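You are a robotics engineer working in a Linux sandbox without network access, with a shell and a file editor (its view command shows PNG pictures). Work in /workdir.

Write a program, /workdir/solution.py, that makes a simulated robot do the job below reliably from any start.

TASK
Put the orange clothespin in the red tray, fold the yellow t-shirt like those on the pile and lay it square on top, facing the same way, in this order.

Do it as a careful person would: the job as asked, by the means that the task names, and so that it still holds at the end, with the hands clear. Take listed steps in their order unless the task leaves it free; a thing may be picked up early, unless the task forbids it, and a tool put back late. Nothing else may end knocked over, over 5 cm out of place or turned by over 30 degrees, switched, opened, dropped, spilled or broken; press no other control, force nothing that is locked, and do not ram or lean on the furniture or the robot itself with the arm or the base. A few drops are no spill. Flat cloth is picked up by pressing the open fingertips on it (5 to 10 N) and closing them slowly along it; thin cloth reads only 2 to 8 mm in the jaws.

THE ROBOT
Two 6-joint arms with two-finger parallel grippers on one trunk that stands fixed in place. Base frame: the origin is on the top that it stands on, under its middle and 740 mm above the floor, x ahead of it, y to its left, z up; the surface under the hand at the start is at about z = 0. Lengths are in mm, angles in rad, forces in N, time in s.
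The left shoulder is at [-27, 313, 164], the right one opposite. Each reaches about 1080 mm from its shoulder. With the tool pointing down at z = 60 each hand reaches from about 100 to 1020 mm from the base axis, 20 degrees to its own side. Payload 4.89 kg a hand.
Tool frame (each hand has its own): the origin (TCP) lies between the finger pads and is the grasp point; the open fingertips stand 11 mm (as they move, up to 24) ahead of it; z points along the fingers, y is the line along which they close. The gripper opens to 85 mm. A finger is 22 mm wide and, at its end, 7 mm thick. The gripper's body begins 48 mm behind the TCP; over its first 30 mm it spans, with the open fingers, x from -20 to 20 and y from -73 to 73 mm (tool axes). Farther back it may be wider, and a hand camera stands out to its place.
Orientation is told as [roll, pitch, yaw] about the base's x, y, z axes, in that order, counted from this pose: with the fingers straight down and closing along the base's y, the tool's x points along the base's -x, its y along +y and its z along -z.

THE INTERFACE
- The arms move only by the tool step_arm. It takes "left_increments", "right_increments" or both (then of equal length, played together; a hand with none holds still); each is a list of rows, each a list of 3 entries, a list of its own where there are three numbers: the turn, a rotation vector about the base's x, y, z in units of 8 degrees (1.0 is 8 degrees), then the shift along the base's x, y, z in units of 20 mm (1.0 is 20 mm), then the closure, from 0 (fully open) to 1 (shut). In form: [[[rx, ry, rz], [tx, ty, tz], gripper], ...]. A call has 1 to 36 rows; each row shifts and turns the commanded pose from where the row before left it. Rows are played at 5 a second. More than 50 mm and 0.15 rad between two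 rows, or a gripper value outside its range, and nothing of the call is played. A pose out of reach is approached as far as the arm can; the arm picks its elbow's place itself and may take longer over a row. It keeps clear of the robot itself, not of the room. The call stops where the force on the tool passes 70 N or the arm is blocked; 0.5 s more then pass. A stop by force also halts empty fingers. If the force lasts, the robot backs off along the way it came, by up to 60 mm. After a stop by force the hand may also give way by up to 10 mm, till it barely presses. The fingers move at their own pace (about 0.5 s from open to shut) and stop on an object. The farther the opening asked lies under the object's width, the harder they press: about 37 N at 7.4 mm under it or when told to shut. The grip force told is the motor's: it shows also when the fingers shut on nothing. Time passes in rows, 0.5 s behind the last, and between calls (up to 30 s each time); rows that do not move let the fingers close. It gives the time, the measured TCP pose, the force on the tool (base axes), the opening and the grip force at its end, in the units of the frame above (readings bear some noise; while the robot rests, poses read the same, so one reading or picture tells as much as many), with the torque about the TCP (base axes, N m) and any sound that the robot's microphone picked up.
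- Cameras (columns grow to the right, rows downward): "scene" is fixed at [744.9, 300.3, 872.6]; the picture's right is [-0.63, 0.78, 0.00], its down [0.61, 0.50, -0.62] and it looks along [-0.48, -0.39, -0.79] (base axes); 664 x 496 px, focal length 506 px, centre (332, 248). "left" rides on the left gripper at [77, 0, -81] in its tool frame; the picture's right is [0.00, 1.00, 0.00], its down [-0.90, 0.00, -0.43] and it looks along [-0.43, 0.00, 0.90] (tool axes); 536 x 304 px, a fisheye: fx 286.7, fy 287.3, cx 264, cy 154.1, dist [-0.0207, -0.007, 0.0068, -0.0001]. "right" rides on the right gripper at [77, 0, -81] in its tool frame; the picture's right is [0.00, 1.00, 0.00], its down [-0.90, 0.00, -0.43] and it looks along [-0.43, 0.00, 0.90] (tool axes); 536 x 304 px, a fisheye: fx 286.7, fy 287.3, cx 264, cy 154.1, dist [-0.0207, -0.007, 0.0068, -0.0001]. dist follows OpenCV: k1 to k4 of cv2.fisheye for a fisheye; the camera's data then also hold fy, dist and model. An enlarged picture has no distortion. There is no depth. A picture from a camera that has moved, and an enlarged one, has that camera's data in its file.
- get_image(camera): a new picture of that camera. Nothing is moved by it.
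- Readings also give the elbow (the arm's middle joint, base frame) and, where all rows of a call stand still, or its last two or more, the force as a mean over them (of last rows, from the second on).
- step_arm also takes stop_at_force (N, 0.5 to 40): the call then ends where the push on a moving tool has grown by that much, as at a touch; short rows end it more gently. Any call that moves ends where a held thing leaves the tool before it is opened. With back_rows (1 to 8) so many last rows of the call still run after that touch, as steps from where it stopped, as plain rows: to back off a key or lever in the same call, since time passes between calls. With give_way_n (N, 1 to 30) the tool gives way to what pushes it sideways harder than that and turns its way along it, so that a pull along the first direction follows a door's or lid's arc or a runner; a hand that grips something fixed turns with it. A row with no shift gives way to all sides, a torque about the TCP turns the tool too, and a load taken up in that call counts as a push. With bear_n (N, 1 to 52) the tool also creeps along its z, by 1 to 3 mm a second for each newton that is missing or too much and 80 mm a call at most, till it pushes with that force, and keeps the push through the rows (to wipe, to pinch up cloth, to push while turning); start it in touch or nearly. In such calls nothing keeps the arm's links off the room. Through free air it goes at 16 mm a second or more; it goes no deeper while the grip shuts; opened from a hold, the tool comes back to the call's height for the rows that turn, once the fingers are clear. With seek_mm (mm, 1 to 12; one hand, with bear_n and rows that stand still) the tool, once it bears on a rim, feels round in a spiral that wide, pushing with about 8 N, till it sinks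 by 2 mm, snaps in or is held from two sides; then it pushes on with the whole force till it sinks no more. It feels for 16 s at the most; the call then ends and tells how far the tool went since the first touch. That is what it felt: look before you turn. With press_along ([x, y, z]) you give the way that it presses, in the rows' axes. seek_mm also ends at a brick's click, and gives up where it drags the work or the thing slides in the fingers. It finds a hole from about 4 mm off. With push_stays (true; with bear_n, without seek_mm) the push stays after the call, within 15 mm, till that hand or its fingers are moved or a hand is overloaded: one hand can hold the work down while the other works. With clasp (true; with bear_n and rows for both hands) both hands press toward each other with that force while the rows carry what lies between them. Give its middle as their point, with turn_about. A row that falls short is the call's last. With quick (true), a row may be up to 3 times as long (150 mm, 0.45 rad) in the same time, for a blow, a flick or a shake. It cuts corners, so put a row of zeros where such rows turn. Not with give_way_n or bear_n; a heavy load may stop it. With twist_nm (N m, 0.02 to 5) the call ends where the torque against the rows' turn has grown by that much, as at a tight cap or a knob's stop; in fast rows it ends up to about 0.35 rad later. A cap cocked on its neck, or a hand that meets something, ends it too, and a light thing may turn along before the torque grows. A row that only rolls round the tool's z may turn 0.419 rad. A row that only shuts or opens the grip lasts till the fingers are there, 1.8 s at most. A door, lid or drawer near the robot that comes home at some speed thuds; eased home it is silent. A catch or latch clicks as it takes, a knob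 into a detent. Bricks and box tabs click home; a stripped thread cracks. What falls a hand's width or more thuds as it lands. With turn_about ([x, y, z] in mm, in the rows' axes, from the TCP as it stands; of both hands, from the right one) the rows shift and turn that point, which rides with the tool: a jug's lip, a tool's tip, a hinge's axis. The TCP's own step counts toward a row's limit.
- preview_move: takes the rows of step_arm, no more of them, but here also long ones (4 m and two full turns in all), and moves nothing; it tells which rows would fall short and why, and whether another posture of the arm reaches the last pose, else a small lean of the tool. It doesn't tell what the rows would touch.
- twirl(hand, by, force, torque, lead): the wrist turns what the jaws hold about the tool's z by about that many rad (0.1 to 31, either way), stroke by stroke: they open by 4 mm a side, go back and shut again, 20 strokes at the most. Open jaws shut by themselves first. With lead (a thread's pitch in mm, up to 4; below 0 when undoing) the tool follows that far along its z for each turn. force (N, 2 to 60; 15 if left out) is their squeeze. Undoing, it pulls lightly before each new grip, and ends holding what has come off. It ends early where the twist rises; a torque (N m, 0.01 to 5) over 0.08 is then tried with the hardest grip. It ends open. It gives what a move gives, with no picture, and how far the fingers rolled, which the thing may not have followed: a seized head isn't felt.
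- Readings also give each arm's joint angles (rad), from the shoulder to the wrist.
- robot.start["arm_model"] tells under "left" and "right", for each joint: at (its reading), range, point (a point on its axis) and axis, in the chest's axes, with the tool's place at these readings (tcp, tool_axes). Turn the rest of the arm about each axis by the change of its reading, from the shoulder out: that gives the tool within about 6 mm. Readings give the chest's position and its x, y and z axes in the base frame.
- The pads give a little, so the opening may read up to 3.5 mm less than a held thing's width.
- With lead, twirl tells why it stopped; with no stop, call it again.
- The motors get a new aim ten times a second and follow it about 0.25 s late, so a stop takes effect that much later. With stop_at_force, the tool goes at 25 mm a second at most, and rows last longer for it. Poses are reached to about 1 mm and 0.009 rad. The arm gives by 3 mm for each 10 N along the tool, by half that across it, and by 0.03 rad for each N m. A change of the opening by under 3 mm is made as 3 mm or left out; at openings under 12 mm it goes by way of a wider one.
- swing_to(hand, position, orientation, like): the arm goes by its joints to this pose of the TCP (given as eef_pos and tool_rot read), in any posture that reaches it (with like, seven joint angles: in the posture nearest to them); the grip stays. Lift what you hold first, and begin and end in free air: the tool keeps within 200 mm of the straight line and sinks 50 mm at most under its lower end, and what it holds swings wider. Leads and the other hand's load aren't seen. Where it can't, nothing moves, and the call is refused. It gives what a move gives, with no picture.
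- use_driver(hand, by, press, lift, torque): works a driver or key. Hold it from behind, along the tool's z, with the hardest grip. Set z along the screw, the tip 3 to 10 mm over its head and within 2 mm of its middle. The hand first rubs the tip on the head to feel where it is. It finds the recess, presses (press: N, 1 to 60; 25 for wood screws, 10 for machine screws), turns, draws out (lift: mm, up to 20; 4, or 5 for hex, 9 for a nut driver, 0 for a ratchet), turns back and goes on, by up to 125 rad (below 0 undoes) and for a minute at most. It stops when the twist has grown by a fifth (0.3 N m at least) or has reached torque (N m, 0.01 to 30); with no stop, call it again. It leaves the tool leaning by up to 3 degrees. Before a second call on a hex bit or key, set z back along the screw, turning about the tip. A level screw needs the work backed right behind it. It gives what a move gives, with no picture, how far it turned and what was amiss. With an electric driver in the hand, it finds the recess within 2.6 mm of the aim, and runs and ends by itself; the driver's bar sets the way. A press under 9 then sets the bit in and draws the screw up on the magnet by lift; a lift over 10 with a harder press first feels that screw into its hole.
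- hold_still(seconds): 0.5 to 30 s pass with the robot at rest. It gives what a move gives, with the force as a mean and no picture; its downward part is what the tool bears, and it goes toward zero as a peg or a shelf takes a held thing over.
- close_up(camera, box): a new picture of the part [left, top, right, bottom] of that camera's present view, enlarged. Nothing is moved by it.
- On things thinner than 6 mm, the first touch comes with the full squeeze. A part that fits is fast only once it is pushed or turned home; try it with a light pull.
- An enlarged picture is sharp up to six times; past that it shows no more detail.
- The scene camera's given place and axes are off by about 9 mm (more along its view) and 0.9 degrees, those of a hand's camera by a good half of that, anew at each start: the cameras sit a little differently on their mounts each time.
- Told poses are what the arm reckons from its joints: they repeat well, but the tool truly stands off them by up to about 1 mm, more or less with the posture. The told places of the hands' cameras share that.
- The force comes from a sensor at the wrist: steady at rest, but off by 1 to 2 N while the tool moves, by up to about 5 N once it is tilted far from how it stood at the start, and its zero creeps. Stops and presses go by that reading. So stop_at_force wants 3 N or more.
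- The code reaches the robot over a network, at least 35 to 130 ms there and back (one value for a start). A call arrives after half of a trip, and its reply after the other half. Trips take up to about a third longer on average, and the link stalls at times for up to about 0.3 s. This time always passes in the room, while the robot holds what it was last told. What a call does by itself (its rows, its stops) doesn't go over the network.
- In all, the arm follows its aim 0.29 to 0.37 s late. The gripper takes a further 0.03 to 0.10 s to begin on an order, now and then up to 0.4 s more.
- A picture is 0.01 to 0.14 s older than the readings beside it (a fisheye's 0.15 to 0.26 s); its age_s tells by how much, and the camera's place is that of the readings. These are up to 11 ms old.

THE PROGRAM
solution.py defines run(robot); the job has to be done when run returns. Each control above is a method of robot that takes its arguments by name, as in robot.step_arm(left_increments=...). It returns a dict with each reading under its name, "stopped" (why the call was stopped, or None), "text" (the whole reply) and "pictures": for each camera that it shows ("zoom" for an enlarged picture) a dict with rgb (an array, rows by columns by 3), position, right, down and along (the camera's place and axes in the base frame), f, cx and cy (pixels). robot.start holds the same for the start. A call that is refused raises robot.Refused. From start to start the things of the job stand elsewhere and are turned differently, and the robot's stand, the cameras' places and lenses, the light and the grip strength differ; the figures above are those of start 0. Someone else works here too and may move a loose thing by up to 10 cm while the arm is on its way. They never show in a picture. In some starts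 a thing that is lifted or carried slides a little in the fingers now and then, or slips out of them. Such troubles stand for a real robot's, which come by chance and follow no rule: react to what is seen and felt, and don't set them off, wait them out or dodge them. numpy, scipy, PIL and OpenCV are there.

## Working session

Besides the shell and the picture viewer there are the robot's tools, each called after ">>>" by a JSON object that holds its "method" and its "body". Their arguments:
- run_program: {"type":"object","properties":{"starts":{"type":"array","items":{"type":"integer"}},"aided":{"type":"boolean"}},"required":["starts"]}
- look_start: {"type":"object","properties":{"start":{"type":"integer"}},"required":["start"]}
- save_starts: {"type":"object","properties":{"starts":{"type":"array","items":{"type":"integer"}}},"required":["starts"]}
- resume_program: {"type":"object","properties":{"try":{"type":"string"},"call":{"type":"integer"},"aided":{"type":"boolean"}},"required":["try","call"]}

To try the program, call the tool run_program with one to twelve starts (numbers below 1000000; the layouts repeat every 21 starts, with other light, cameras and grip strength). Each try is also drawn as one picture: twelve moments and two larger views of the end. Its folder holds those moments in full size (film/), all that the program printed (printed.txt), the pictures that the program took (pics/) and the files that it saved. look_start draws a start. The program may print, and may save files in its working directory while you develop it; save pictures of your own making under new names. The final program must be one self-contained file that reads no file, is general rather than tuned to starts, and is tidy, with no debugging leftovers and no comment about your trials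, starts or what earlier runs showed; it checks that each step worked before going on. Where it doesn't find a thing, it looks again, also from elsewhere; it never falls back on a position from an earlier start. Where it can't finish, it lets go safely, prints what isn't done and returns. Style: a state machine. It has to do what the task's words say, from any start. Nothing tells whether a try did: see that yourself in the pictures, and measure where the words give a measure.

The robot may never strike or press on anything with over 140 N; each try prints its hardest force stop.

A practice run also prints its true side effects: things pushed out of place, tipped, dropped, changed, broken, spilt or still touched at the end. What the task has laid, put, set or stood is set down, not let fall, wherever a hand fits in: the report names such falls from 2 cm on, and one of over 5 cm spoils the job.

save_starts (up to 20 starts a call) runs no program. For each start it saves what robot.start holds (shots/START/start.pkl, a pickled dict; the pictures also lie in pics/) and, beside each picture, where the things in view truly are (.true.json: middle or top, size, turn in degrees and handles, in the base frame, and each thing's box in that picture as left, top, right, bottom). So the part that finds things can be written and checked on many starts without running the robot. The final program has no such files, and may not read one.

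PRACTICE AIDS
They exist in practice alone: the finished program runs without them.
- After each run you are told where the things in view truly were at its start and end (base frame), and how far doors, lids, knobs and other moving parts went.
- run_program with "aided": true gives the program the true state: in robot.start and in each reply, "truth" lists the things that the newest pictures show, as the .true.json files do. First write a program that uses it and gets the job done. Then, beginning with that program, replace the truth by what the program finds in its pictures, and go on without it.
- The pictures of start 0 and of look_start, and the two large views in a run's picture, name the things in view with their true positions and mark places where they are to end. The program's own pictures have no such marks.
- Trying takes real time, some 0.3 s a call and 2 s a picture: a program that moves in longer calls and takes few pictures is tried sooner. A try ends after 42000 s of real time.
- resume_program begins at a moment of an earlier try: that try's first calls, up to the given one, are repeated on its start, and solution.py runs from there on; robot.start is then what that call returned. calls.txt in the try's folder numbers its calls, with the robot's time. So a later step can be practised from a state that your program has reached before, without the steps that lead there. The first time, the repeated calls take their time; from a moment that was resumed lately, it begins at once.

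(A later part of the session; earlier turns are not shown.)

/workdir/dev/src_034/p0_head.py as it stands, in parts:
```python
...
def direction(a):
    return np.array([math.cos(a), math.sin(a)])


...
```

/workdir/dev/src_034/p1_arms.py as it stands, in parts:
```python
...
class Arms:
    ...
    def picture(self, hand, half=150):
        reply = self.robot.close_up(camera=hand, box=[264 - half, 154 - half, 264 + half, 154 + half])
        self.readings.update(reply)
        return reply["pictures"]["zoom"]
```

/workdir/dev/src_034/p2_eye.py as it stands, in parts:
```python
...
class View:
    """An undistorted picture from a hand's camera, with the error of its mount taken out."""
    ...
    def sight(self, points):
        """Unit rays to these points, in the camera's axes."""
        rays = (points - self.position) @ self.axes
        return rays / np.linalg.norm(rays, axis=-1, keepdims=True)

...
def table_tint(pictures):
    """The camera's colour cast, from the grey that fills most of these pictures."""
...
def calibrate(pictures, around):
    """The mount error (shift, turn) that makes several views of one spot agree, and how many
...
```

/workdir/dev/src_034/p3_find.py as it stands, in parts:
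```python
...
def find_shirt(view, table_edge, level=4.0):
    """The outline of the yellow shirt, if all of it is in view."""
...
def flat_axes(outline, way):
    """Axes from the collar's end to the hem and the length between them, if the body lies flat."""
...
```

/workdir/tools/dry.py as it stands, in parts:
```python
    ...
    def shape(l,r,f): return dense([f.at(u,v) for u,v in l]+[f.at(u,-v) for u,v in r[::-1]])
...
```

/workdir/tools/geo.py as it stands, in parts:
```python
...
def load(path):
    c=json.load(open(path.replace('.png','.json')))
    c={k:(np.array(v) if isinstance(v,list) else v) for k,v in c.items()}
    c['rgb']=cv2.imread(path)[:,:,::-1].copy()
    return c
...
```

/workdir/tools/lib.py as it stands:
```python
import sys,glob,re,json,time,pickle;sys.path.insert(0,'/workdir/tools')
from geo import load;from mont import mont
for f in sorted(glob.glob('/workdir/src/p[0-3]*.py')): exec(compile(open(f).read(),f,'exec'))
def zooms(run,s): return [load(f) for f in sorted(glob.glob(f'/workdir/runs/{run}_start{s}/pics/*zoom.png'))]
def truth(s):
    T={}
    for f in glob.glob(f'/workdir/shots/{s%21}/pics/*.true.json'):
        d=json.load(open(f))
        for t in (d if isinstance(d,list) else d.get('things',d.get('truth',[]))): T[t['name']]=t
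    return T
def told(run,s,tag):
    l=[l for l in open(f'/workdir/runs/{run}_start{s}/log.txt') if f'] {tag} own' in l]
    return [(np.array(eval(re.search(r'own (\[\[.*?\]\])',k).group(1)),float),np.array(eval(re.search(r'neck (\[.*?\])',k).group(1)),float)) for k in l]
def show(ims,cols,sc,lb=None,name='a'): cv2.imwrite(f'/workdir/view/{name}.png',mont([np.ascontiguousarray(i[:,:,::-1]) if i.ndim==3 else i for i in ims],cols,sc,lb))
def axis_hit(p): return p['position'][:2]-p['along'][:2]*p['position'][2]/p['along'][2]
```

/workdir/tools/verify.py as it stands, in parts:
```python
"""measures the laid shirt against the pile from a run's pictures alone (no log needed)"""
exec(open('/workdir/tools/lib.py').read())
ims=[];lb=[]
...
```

View /workdir/view/a.png

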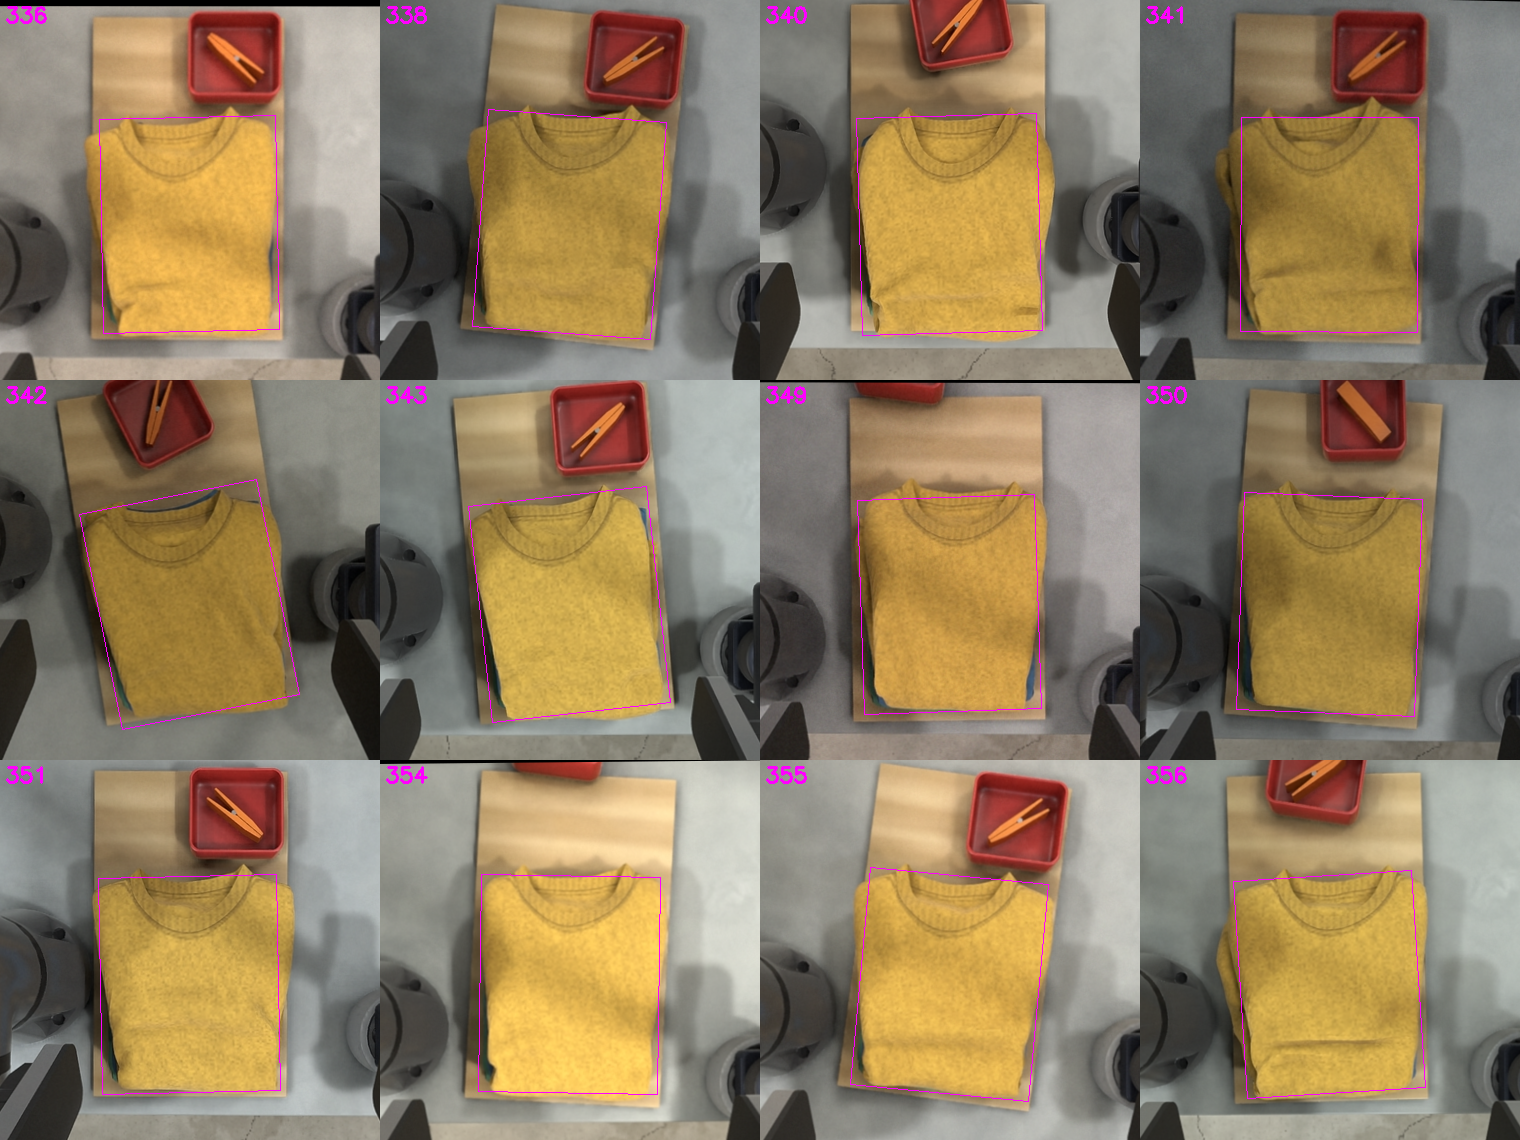

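View /workdir/runs/034_start354/film.png

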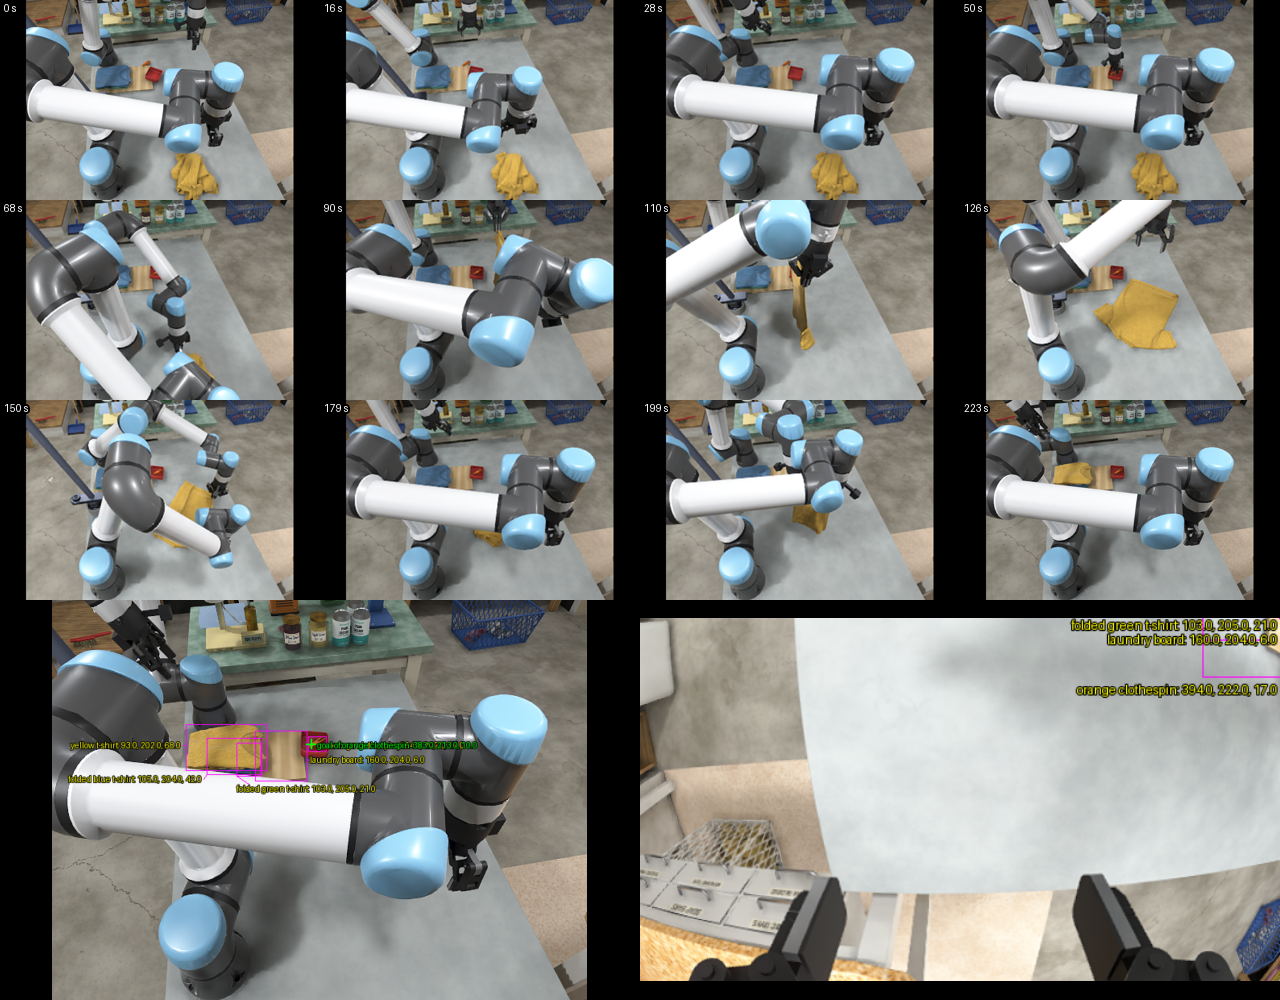

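```bash
cd /workdir && python3 - <<'P'
import json,glob
for f in glob.glob('shots/0/pics/*.true.json'):
    d=json.load(open(f))
    for t in (d if isinstance(d,list) else d.get('things',d.get('truth',[]))):
        if 'shirt' in t['name']: print({k:v for k,v in t.items() if k!='box'})
P
cat > /tmp/c2.py <<'P'
exec(open('/workdir/tools/lib.py').read())
ims=[];lb=[]
for s in (341,356,338,350,354,343):
    d=f'/workdir/runs/034_start{s}'
    fs=sorted(glob.glob(d+'/pics/*zoom.png'));J=[json.load(open(f.replace('.png','.json'))) for f in fs]
    cal=[f for f,j in list(zip(fs,J))[:14] if j['position'][1]<-100 and min(abs(j['position'][2]-h) for h in (450,340,320))<5][:4]
    P=[load(f) for f in cal];grey=table_tint(P);mount,n=calibrate(P,axis_hit(P[0]))
    k=max(i for i,j in enumerate(J) if abs(j['position'][2]-580)<4)
    B,_=flat_axes(find_shirt(View(load(fs[k]),mount,grey),900,4),direction(0.93))
    sel=[f for f,j in list(zip(fs,J))[k:] if min(abs(j['position'][2]-h) for h in (420,520))<4 and j['position'][1]<50 and j['along'][2]<-0.95]
    row=[]
    for f,top in ((sel[0],470),(sel[-1],250)):
        v=View(load(f),mount,grey);us=np.arange(-20,top,0.9);vs=np.arange(-110,110,0.9)
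        g=B.origin+us[:,None,None]*B.u+vs[None,:,None]*B.v
        rays=v.sight(np.dstack([g,np.full(g.shape[:2],8)]));px=(v.centre+v.focal*rays[...,:2]/rays[...,2:]).astype(np.float32)
        im=cv2.remap(np.ascontiguousarray(v.picture['rgb']),px,None,cv2.INTER_LINEAR)
        for q in(-85,0,85): im[::4,int(len(vs)//2+q/0.9)]=(0,255,255)
        row.append(im)
    ims.append(np.vstack(row));lb.append(str(s))
show(ims,6,1,lb)
P
rm -f view/a.png; python3 /tmp/c2.py
```

```text
{'name': 'yellow t-shirt', 'centre': [425.0, -478.0, 28.0], 'corners': [[367.0, -574.0, 11.0], [513.0, -569.0, 7.0], [468.0, -389.0, 38.0], [371.0, -371.0, 13.0]], 'top_z': 73.0, 'own_corners': [[374.0, -437.0, 2.0], [365.0, -528.0, 2.0], [383.0, -566.0, 1.0], [416.0, -385.0, 1.0]], 'lies_open': 0.2, 'neck': [508.0, -536.0, 2.0]}
{'name': 'yellow t-shirt', 'centre': [425.0, -478.0, 28.0], 'corners': [[367.0, -574.0, 11.0], [513.0, -569.0, 7.0], [468.0, -389.0, 38.0], [371.0, -371.0, 13.0]], 'top_z': 73.0, 'own_corners': [[374.0, -437.0, 2.0], [365.0, -528.0, 2.0], [383.0, -566.0, 1.0], [416.0, -385.0, 1.0]], 'lies_open': 0.2, 'neck': [508.0, -536.0, 2.0]}
{'name': 'yellow t-shirt', 'centre': [425.0, -478.0, 28.0], 'corners': [[367.0, -574.0, 11.0], [513.0, -569.0, 7.0], [468.0, -389.0, 38.0], [371.0, -371.0, 13.0]], 'top_z': 73.0, 'own_corners': [[374.0, -437.0, 2.0], [365.0, -528.0, 2.0], [383.0, -566.0, 1.0], [416.0, -385.0, 1.0]], 'lies_open': 0.2, 'neck': [508.0, -536.0, 2.0]}
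```

View /workdir/view/a.png

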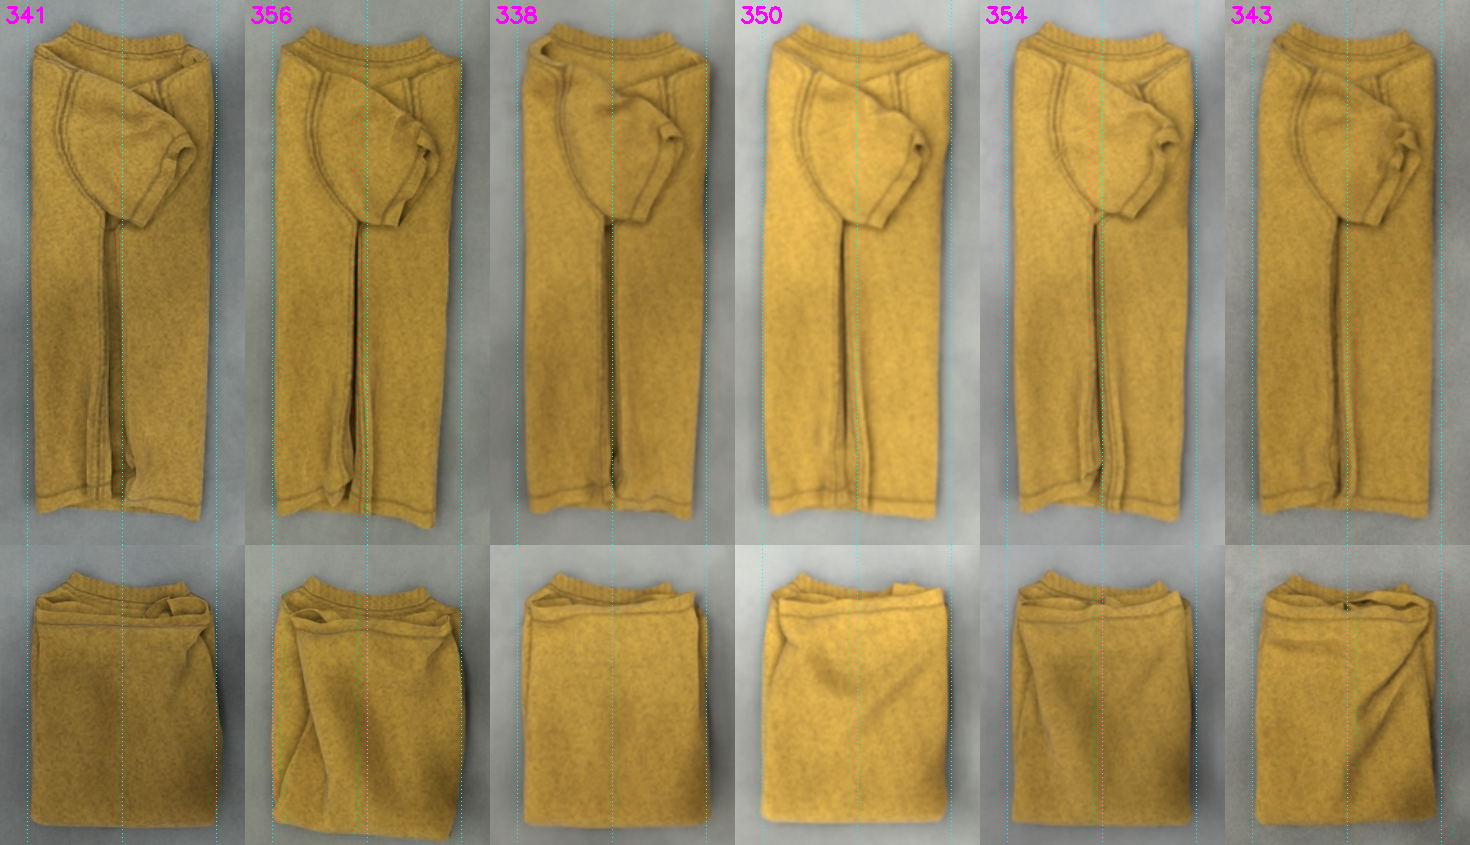

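>>> {"method": "run_program", "body": {"starts": [337,339,344,345,346,347,348,352,353,361,363,377]}}

```text
start 337: the program ran to its end; ended at 219 s after 133 calls; force stops 0; side effects: none; picture: runs/035_start337/film.png
truly, at the start (base frame, mm): orange clothespin middle [332.0, 258.0, 19.0], turned -35.0 degrees; red tray inside top [286.0, 151.0, 15.0], turned -89.0 degrees; yellow t-shirt middle [506.0, -483.0, 28.0], its own corners (two of the hem, then the upper outer ends) [[441.0, -474.0, 2.0], [481.0, -557.0, 2.0], [515.0, -579.0, 1.0], [451.0, -408.0, 1.0]], the middle of its top edge [607.0, -490.0, 2.0], 21% lying open; red tray middle [286.0, 151.0, 26.0], turned -89.0 degrees
truly, at the end (base frame, mm): orange clothespin middle [286.0, 150.0, 23.0], turned -39.0 degrees; red tray inside top [286.0, 151.0, 15.0], turned -89.0 degrees; yellow t-shirt middle [95.0, 201.0, 68.0], its own corners (two of the hem, then the upper outer ends) [[196.0, 258.0, 64.0], [167.0, 169.0, 55.0], [129.0, 256.0, 66.0], [150.0, 152.0, 73.0]], the middle of its top edge [207.0, 214.0, 54.0], 26% lying open; folded blue t-shirt middle [102.0, 195.0, 42.0], turned -88.0 degrees; folded green t-shirt middle [100.0, 199.0, 21.0], turned -90.0 degrees; laundry board middle [157.0, 199.0, 6.0], turned -89.0 degrees; red tray middle [286.0, 151.0, 26.0], turned -89.0 degrees
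Done.

start 339: the program ran to its end; ended at 246 s after 138 calls; force stops 0; side effects: none; picture: runs/035_start339/film.png
truly, at the start (base frame, mm): orange clothespin middle [280.0, 365.0, 8.0], turned 152.0 degrees; red tray inside top [318.0, 188.0, 15.0], turned 160.0 degrees; yellow t-shirt middle [496.0, -462.0, 28.0], its own corners (two of the hem, then the upper outer ends) [[431.0, -450.0, 2.0], [468.0, -534.0, 2.0], [501.0, -558.0, 1.0], [444.0, -384.0, 1.0]], the middle of its top edge [597.0, -473.0, 2.0], 20% lying open; canning lid middle [480.0, 680.0, 211.0], turned -10.0 degrees; empty can middle [565.0, 670.0, 161.0], turned 10.0 degrees; canning lid middle [380.0, 680.0, 211.0], turned -10.0 degrees; new apple sauce jar middle [480.0, 680.0, 157.0], turned -10.0 degrees; empty can middle [640.0, 670.0, 161.0], turned -30.0 degrees; empty can middle [640.0, 755.0, 161.0], turned 50.0 degrees; new plum jam jar middle [380.0, 680.0, 157.0], turned -10.0 degrees; jar sealer middle [165.0, 780.0, 230.0], turned 0.0 degrees
truly, at the end (base frame, mm): orange clothespin middle [319.0, 187.0, 23.0], turned 112.0 degrees; red tray inside top [318.0, 188.0, 15.0], turned 160.0 degrees; yellow t-shirt middle [94.0, 205.0, 67.0], its own corners (two of the hem, then the upper outer ends) [[209.0, 258.0, 59.0], [168.0, 176.0, 62.0], [131.0, 266.0, 66.0], [147.0, 165.0, 71.0]], the middle of its top edge [202.0, 214.0, 55.0], 25% lying open; folded blue t-shirt middle [105.0, 202.0, 42.0], turned -89.0 degrees; folded green t-shirt middle [103.0, 205.0, 21.0], turned -91.0 degrees; laundry board middle [160.0, 205.0, 6.0], turned -90.0 degrees
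Done.

start 344: the program ran to its end; ended at 238 s after 139 calls; force stops 0; side effects: none; picture: runs/035_start344/film.png
truly, at the start (base frame, mm): orange clothespin middle [302.0, 359.0, 8.0], turned 45.0 degrees; red tray inside top [288.0, 155.0, 15.0], turned -90.0 degrees; yellow t-shirt middle [457.0, -446.0, 28.0], its own corners (two of the hem, then the upper outer ends) [[392.0, -454.0, 2.0], [453.0, -523.0, 2.0], [491.0, -537.0, 1.0], [385.0, -387.0, 1.0]], the middle of its top edge [557.0, -426.0, 2.0], 20% lying open; red tray middle [288.0, 155.0, 26.0], turned -90.0 degrees
truly, at the end (base frame, mm): orange clothespin middle [289.0, 156.0, 23.0], turned 40.0 degrees; red tray inside top [288.0, 155.0, 15.0], turned -90.0 degrees; yellow t-shirt middle [95.0, 205.0, 66.0], its own corners (two of the hem, then the upper outer ends) [[171.0, 252.0, 58.0], [166.0, 179.0, 60.0], [131.0, 258.0, 70.0], [166.0, 155.0, 67.0]], the middle of its top edge [217.0, 209.0, 54.0], 27% lying open; folded blue t-shirt middle [105.0, 202.0, 42.0], turned -89.0 degrees; folded green t-shirt middle [103.0, 205.0, 21.0], turned -91.0 degrees; laundry board middle [160.0, 205.0, 6.0], turned -90.0 degrees; red tray middle [288.0, 155.0, 26.0], turned -90.0 degrees
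Done.

start 345: the program ran to its end; ended at 235 s after 141 calls; force stops 0; side effects: none; picture: runs/035_start345/film.png
truly, at the start (base frame, mm): orange clothespin middle [353.0, 222.0, 8.0], turned -176.0 degrees; red tray inside top [282.0, 125.0, 15.0], turned -93.0 degrees; yellow t-shirt middle [496.0, -509.0, 28.0], its own corners (two of the hem, then the upper outer ends) [[431.0, -500.0, 2.0], [471.0, -583.0, 2.0], [505.0, -605.0, 1.0], [441.0, -433.0, 1.0]], the middle of its top edge [597.0, -516.0, 2.0], 20% lying open; red tray middle [282.0, 125.0, 26.0], turned -93.0 degrees
truly, at the end (base frame, mm): orange clothespin middle [283.0, 125.0, 23.0], turned -143.0 degrees; red tray inside top [282.0, 125.0, 15.0], turned -93.0 degrees; yellow t-shirt middle [90.0, 180.0, 66.0], its own corners (two of the hem, then the upper outer ends) [[180.0, 222.0, 67.0], [164.0, 140.0, 55.0], [139.0, 222.0, 68.0], [162.0, 153.0, 67.0]], the middle of its top edge [210.0, 185.0, 54.0], 28% lying open; folded blue t-shirt middle [101.0, 181.0, 42.0], turned -91.0 degrees; folded green t-shirt middle [100.0, 182.0, 21.0], turned -94.0 degrees; laundry board middle [156.0, 181.0, 6.0], turned -93.0 degrees; red tray middle [282.0, 125.0, 26.0], turned -93.0 degrees
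Done.

start 346: the program ran to its end; ended at 220 s after 132 calls; force stops 0; side effects: none; picture: runs/035_start346/film.png
truly, at the start (base frame, mm): orange clothespin middle [345.0, 330.0, 15.0], turned 147.0 degrees; red tray inside top [333.0, 203.0, 15.0], turned 14.0 degrees; yellow t-shirt middle [461.0, -454.0, 28.0], its own corners (two of the hem, then the upper outer ends) [[396.0, -455.0, 2.0], [449.0, -530.0, 2.0], [485.0, -548.0, 1.0], [395.0, -388.0, 1.0]], the middle of its top edge [563.0, -445.0, 2.0], 20% lying open; canning lid middle [480.0, 680.0, 211.0], turned -10.0 degrees; canning lid middle [380.0, 680.0, 211.0], turned -10.0 degrees; new apple sauce jar middle [480.0, 680.0, 157.0], turned -10.0 degrees; new plum jam jar middle [380.0, 680.0, 157.0], turned -10.0 degrees; empty can middle [565.0, 670.0, 161.0], turned 10.0 degrees; empty can middle [640.0, 670.0, 161.0], turned -30.0 degrees; jar sealer pump middle [235.0, 800.0, 256.0], slid to -0.0 (shut 0.0, open 40.0); empty can middle [640.0, 755.0, 161.0], turned 50.0 degrees; jar sealer middle [165.0, 780.0, 230.0], turned 0.0 degrees
truly, at the end (base frame, mm): orange clothespin middle [332.0, 201.0, 23.0], turned 143.0 degrees; red tray inside top [333.0, 203.0, 15.0], turned 14.0 degrees; yellow t-shirt middle [97.0, 202.0, 67.0], its own corners (two of the hem, then the upper outer ends) [[205.0, 260.0, 60.0], [171.0, 169.0, 54.0], [144.0, 255.0, 69.0], [149.0, 157.0, 70.0]], the middle of its top edge [207.0, 202.0, 54.0], 26% lying open; folded blue t-shirt middle [105.0, 202.0, 42.0], turned -89.0 degrees; folded green t-shirt middle [103.0, 205.0, 21.0], turned -91.0 degrees; laundry board middle [160.0, 205.0, 6.0], turned -90.0 degrees
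truly, parts that move: jar sealer pump slides from 0 (shut) to 40 (open) mm: -0 at the start, -0 to -0 on the way, -0 at the end
Done.

start 347: the program ran to its end; ended at 216 s after 133 calls; force stops 0; side effects: none; picture: runs/035_start347/film.png
truly, at the start (base frame, mm): orange clothespin middle [283.0, 317.0, 15.0], turned -129.0 degrees; red tray inside top [309.0, 174.0, 15.0], turned 175.0 degrees; yellow t-shirt middle [493.0, -485.0, 28.0], its own corners (two of the hem, then the upper outer ends) [[428.0, -485.0, 2.0], [480.0, -561.0, 2.0], [516.0, -579.0, 1.0], [428.0, -418.0, 1.0]], the middle of its top edge [595.0, -477.0, 2.0], 21% lying open; red tray middle [309.0, 174.0, 26.0], turned 175.0 degrees
truly, at the end (base frame, mm): orange clothespin middle [310.0, 172.0, 23.0], turned -134.0 degrees; red tray inside top [309.0, 174.0, 15.0], turned 175.0 degrees; yellow t-shirt middle [94.0, 193.0, 69.0], its own corners (two of the hem, then the upper outer ends) [[199.0, 247.0, 54.0], [166.0, 174.0, 59.0], [152.0, 207.0, 73.0], [149.0, 146.0, 77.0]], the middle of its top edge [205.0, 204.0, 54.0], 25% lying open; folded blue t-shirt middle [104.0, 192.0, 42.0], turned -89.0 degrees; folded green t-shirt middle [102.0, 195.0, 21.0], turned -92.0 degrees; laundry board middle [159.0, 195.0, 6.0], turned -90.0 degrees; red tray middle [309.0, 174.0, 26.0], turned 175.0 degrees
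Done.

start 348: the program ran to its end; ended at 226 s after 133 calls; force stops 0; side effects: none; picture: runs/035_start348/film.png
truly, at the start (base frame, mm): orange clothespin middle [344.0, 267.0, 17.0], turned 110.0 degrees; red tray inside top [280.0, 145.0, 15.0], turned -90.0 degrees; yellow t-shirt middle [413.0, -454.0, 28.0], its own corners (two of the hem, then the upper outer ends) [[362.0, -414.0, 2.0], [355.0, -505.0, 2.0], [373.0, -542.0, 1.0], [404.0, -361.0, 1.0]], the middle of its top edge [498.0, -511.0, 2.0], 21% lying open; red tray middle [280.0, 145.0, 26.0], turned -90.0 degrees
truly, at the end (base frame, mm): orange clothespin middle [277.0, 141.0, 23.0], turned 135.0 degrees; red tray inside top [280.0, 145.0, 15.0], turned -90.0 degrees; yellow t-shirt middle [88.0, 193.0, 68.0], its own corners (two of the hem, then the upper outer ends) [[185.0, 248.0, 54.0], [156.0, 154.0, 54.0], [124.0, 245.0, 70.0], [157.0, 153.0, 69.0]], the middle of its top edge [204.0, 203.0, 54.0], 26% lying open; folded blue t-shirt middle [96.0, 192.0, 42.0], turned -89.0 degrees; folded green t-shirt middle [95.0, 195.0, 21.0], turned -91.0 degrees; laundry board middle [151.0, 195.0, 6.0], turned -90.0 degrees; red tray middle [280.0, 145.0, 26.0], turned -90.0 degrees
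Done.

start 352: the program ran to its end; ended at 217 s after 135 calls; force stops 0; side effects: none; picture: runs/035_start352/film.png
truly, at the start (base frame, mm): orange clothespin middle [276.0, 321.0, 15.0], turned 161.0 degrees; red tray inside top [283.0, 138.0, 15.0], turned -94.0 degrees; yellow t-shirt middle [480.0, -428.0, 28.0], its own corners (two of the hem, then the upper outer ends) [[427.0, -390.0, 2.0], [424.0, -482.0, 2.0], [443.0, -517.0, 1.0], [466.0, -336.0, 1.0]], the middle of its top edge [567.0, -481.0, 2.0], 20% lying open; canning lid middle [480.0, 680.0, 211.0], turned -10.0 degrees; canning lid middle [380.0, 680.0, 211.0], turned -10.0 degrees; new apple sauce jar middle [480.0, 680.0, 157.0], turned -10.0 degrees; new plum jam jar middle [380.0, 680.0, 157.0], turned -10.0 degrees; empty can middle [565.0, 670.0, 161.0], turned 10.0 degrees; empty can middle [640.0, 670.0, 161.0], turned -30.0 degrees; empty can middle [640.0, 755.0, 161.0], turned 50.0 degrees; jar sealer middle [165.0, 780.0, 230.0], turned 0.0 degrees
truly, at the end (base frame, mm): orange clothespin middle [284.0, 139.0, 23.0], turned 140.0 degrees; red tray inside top [283.0, 138.0, 15.0], turned -94.0 degrees; yellow t-shirt middle [94.0, 197.0, 65.0], its own corners (two of the hem, then the upper outer ends) [[204.0, 258.0, 59.0], [174.0, 163.0, 56.0], [141.0, 238.0, 63.0], [145.0, 148.0, 74.0]], the middle of its top edge [206.0, 189.0, 54.0], 27% lying open; folded blue t-shirt middle [104.0, 198.0, 42.0], turned -93.0 degrees; folded green t-shirt middle [102.0, 198.0, 21.0], turned -95.0 degrees; laundry board middle [159.0, 197.0, 6.0], turned -94.0 degrees; red tray middle [283.0, 138.0, 26.0], turned -94.0 degrees
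Done.

start 353: the program ran to its end; ended at 219 s after 133 calls; force stops 0; side effects: none; picture: runs/035_start353/film.png
truly, at the start (base frame, mm): orange clothespin middle [301.0, 363.0, 8.0], turned -174.0 degrees; red tray inside top [339.0, 190.0, 15.0], turned 85.0 degrees; yellow t-shirt middle [502.0, -462.0, 28.0], its own corners (two of the hem, then the upper outer ends) [[437.0, -458.0, 2.0], [483.0, -537.0, 2.0], [519.0, -557.0, 1.0], [442.0, -391.0, 1.0]], the middle of its top edge [604.0, -461.0, 2.0], 20% lying open; canning lid middle [480.0, 680.0, 211.0], turned -10.0 degrees; canning lid middle [380.0, 680.0, 211.0], turned -10.0 degrees; empty can middle [565.0, 670.0, 161.0], turned 10.0 degrees; new apple sauce jar middle [480.0, 680.0, 157.0], turned -10.0 degrees; new plum jam jar middle [380.0, 680.0, 157.0], turned -10.0 degrees; empty can middle [640.0, 670.0, 161.0], turned -30.0 degrees; empty can middle [640.0, 755.0, 161.0], turned 50.0 degrees; jar sealer pump middle [235.0, 800.0, 256.0], slid to -0.0 (shut 0.0, open 40.0)
truly, at the end (base frame, mm): orange clothespin middle [339.0, 191.0, 23.0], turned -144.0 degrees; red tray inside top [339.0, 190.0, 15.0], turned 85.0 degrees; yellow t-shirt middle [99.0, 183.0, 68.0], its own corners (two of the hem, then the upper outer ends) [[190.0, 233.0, 63.0], [164.0, 154.0, 61.0], [161.0, 208.0, 83.0], [157.0, 156.0, 87.0]], the middle of its top edge [210.0, 188.0, 54.0], 26% lying open; folded blue t-shirt middle [104.0, 183.0, 42.0], turned -88.0 degrees; folded green t-shirt middle [102.0, 187.0, 21.0], turned -91.0 degrees; laundry board middle [159.0, 187.0, 6.0], turned -89.0 degrees
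truly, parts that move: jar sealer pump slides from 0 (shut) to 40 (open) mm: -0 at the start, -0 to -0 on the way, -0 at the end
Done.

start 361: the program ran to its end; ended at 230 s after 143 calls; force stops 0; side effects: none; picture: runs/035_start361/film.png
truly, at the start (base frame, mm): orange clothespin middle [188.0, 341.0, 8.0], turned 80.0 degrees; red tray inside top [218.0, 191.0, 15.0], turned 100.0 degrees; yellow t-shirt middle [334.0, -437.0, 28.0], its own corners (two of the hem, then the upper outer ends) [[274.0, -409.0, 2.0], [289.0, -500.0, 2.0], [315.0, -531.0, 1.0], [303.0, -349.0, 1.0]], the middle of its top edge [429.0, -472.0, 2.0], 21% lying open
truly, at the end (base frame, mm): orange clothespin middle [217.0, 196.0, 23.0], turned 50.0 degrees; red tray inside top [218.0, 191.0, 15.0], turned 100.0 degrees; yellow t-shirt middle [-3.0, 203.0, 66.0], its own corners (two of the hem, then the upper outer ends) [[79.0, 285.0, 54.0], [66.0, 148.0, 55.0], [57.0, 217.0, 63.0], [67.0, 164.0, 70.0]], the middle of its top edge [116.0, 206.0, 54.0], 29% lying open; folded blue t-shirt middle [5.0, 202.0, 42.0], turned -89.0 degrees; folded green t-shirt middle [3.0, 205.0, 21.0], turned -91.0 degrees; laundry board middle [60.0, 205.0, 6.0], turned -90.0 degrees; red tray middle [218.0, 191.0, 26.0], turned 100.0 degrees
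Done.

start 363: the program ran to its end; ended at 225 s after 153 calls; force stops 0; side effects: none; picture: runs/035_start363/film.png
truly, at the start (base frame, mm): orange clothespin middle [181.0, 339.0, 17.0], turned -129.0 degrees; red tray inside top [198.0, 221.0, 15.0], turned 27.0 degrees; yellow t-shirt middle [284.0, -415.0, 28.0], its own corners (two of the hem, then the upper outer ends) [[221.0, -398.0, 2.0], [251.0, -485.0, 2.0], [281.0, -512.0, 1.0], [239.0, -333.0, 1.0]], the middle of its top edge [384.0, -434.0, 2.0], 20% lying open; red tray middle [198.0, 221.0, 26.0], turned 27.0 degrees
truly, at the end (base frame, mm): orange clothespin middle [205.0, 221.0, 23.0], turned -101.0 degrees; red tray inside top [198.0, 221.0, 15.0], turned 27.0 degrees; yellow t-shirt middle [-16.0, 183.0, 66.0], its own corners (two of the hem, then the upper outer ends) [[82.0, 240.0, 57.0], [72.0, 139.0, 57.0], [23.0, 236.0, 69.0], [39.0, 142.0, 70.0]], the middle of its top edge [89.0, 205.0, 55.0], 26% lying open; folded blue t-shirt middle [0.0, 191.0, 42.0], turned -80.0 degrees; folded green t-shirt middle [-1.0, 200.0, 21.0], turned -82.0 degrees; laundry board middle [50.0, 201.0, 6.0], turned -81.0 degrees; red tray middle [198.0, 221.0, 26.0], turned 27.0 degrees
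truly, parts that move: fabric dyes drawer slides from 0 (shut) to 241 (open) mm: 0 at the start, 0 to 0 on the way, 0 at the end; cedar blocks drawer slides from 0 (shut) to 241 (open) mm: 0 at the start, 0 to 0 on the way, 0 at the end
Done.

start 377: the program ran to its end; ended at 226 s after 137 calls; force stops 0; side effects: none; picture: runs/035_start377/film.png
truly, at the start (base frame, mm): orange clothespin middle [270.0, 338.0, 16.0], turned 43.0 degrees; red tray inside top [328.0, 223.0, 15.0], turned 81.0 degrees; yellow t-shirt middle [448.0, -484.0, 28.0], its own corners (two of the hem, then the upper outer ends) [[383.0, -490.0, 2.0], [441.0, -561.0, 2.0], [479.0, -575.0, 1.0], [378.0, -423.0, 1.0]], the middle of its top edge [549.0, -467.0, 2.0], 20% lying open; canning lid middle [480.0, 680.0, 211.0], turned -10.0 degrees; canning lid middle [380.0, 680.0, 211.0], turned -10.0 degrees; empty can middle [565.0, 670.0, 161.0], turned 10.0 degrees; new apple sauce jar middle [480.0, 680.0, 157.0], turned -10.0 degrees; new plum jam jar middle [380.0, 680.0, 157.0], turned -10.0 degrees; empty can middle [640.0, 670.0, 161.0], turned -30.0 degrees; empty can middle [640.0, 755.0, 161.0], turned 50.0 degrees; jar sealer pump middle [235.0, 800.0, 256.0], slid to -0.0 (shut 0.0, open 40.0)
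truly, at the end (base frame, mm): orange clothespin middle [330.0, 228.0, 23.0], turned 32.0 degrees; red tray inside top [328.0, 223.0, 15.0], turned 81.0 degrees; yellow t-shirt middle [90.0, 214.0, 68.0], its own corners (two of the hem, then the upper outer ends) [[187.0, 266.0, 65.0], [158.0, 187.0, 59.0], [132.0, 275.0, 75.0], [140.0, 171.0, 76.0]], the middle of its top edge [203.0, 219.0, 54.0], 25% lying open; folded blue t-shirt middle [98.0, 210.0, 42.0], turned -88.0 degrees; folded green t-shirt middle [97.0, 214.0, 21.0], turned -90.0 degrees; laundry board middle [153.0, 214.0, 6.0], turned -89.0 degrees
truly, parts that move: jar sealer pump slides from 0 (shut) to 40 (open) mm: -0 at the start, -0 to -0 on the way, -0 at the end
Done.
```

```bash
cd /workdir; rm -f view/a.png; python3 tools/verify.py 035; cmp solution.py dev/final_034.py && echo same; grep -rhoE '"name": "folded blue t-shirt".{0,200}' shots/*/pics/*.true.json | head -2; python3 - <<'P'
import json,glob
for f in glob.glob('/workdir/shots/*/pics/*.true.json')+glob.glob('/workdir/runs/0*/pics/*.true.json'):
    d=json.load(open(f))
    L=[t for t in (d if isinstance(d,list) else d.get('things',d.get('truth',[]))) if 'blue t-shirt' in t['name']]
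    if L: print(f,L[0]);break
P
```

```text
337 292 pile 218x179 shirt 231x191 (at fold 164) beyond edges [12  2 14 -1] turn 0.3 sticks out 4
339 363 pile 217x179 shirt 228x186 (at fold 157) beyond edges [7 4 7 0] turn 1.1 sticks out 8
344 245 pile 217x179 shirt 242x186 (at fold 163) beyond edges [18  7  8 -1] turn 0.7 sticks out 3
345 409 pile 218x178 shirt 238x199 (at fold 165) beyond edges [15  6 13  7] turn 2.3 sticks out 3
346 445 pile 216x179 shirt 228x190 (at fold 162) beyond edges [7 4 6 5] turn -0.9 sticks out 3
347 352 pile 215x177 shirt 230x183 (at fold 156) beyond edges [11  4  8 -2] turn 1.5 sticks out 5
348 368 pile 215x178 shirt 234x194 (at fold 160) beyond edges [16  2 12  4] turn 4.3 sticks out 6
352 279 pile 214x176 shirt 227x194 (at fold 157) beyond edges [ 9  5  8 10] turn 1.6 sticks out 2
353 584 pile 216x178 shirt 230x185 (at fold 152) beyond edges [12  2  3  3] turn -0.9 sticks out 3
361 134 pile 211x173 shirt 231x202 (at fold 162) beyond edges [15  5 19 10] turn -1.0 sticks out 8
363 124 pile 216x178 shirt 235x194 (at fold 165) beyond edges [ 4 16  2 14] turn -4.9 sticks out 6
377 361 pile 218x180 shirt 229x187 (at fold 160) beyond edges [ 9  2 10 -3] turn -0.8 sticks out 2
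same
```

View /workdir/view/a.png

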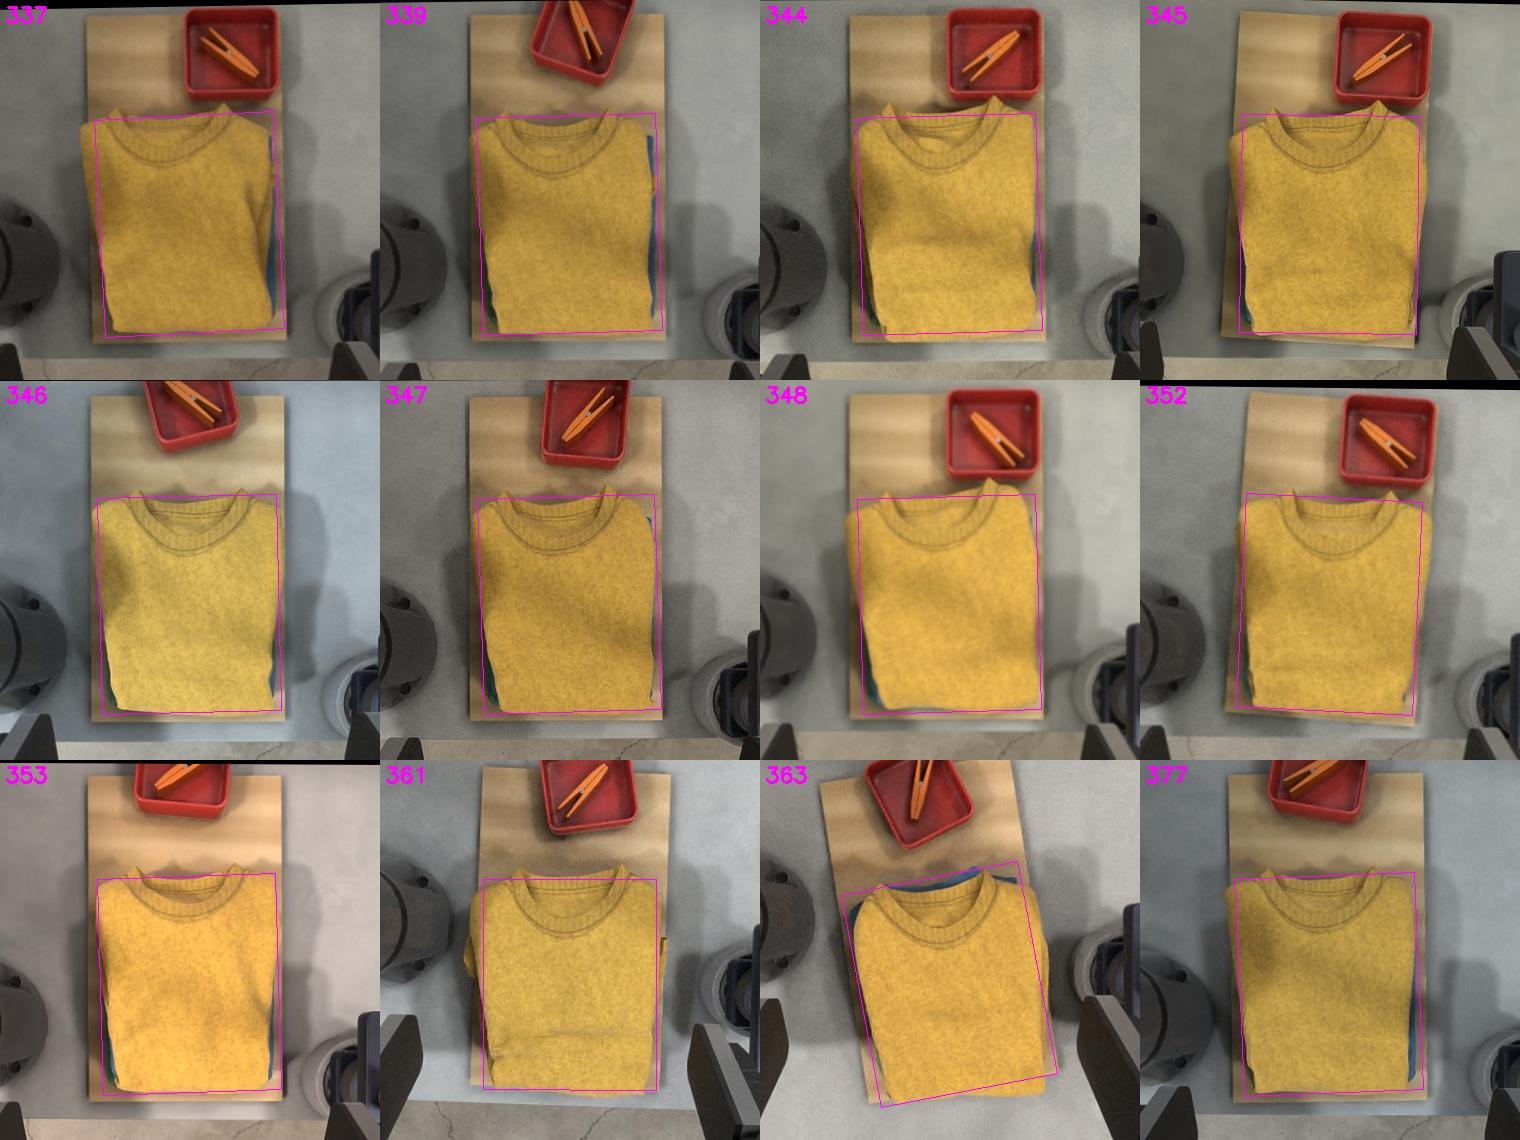

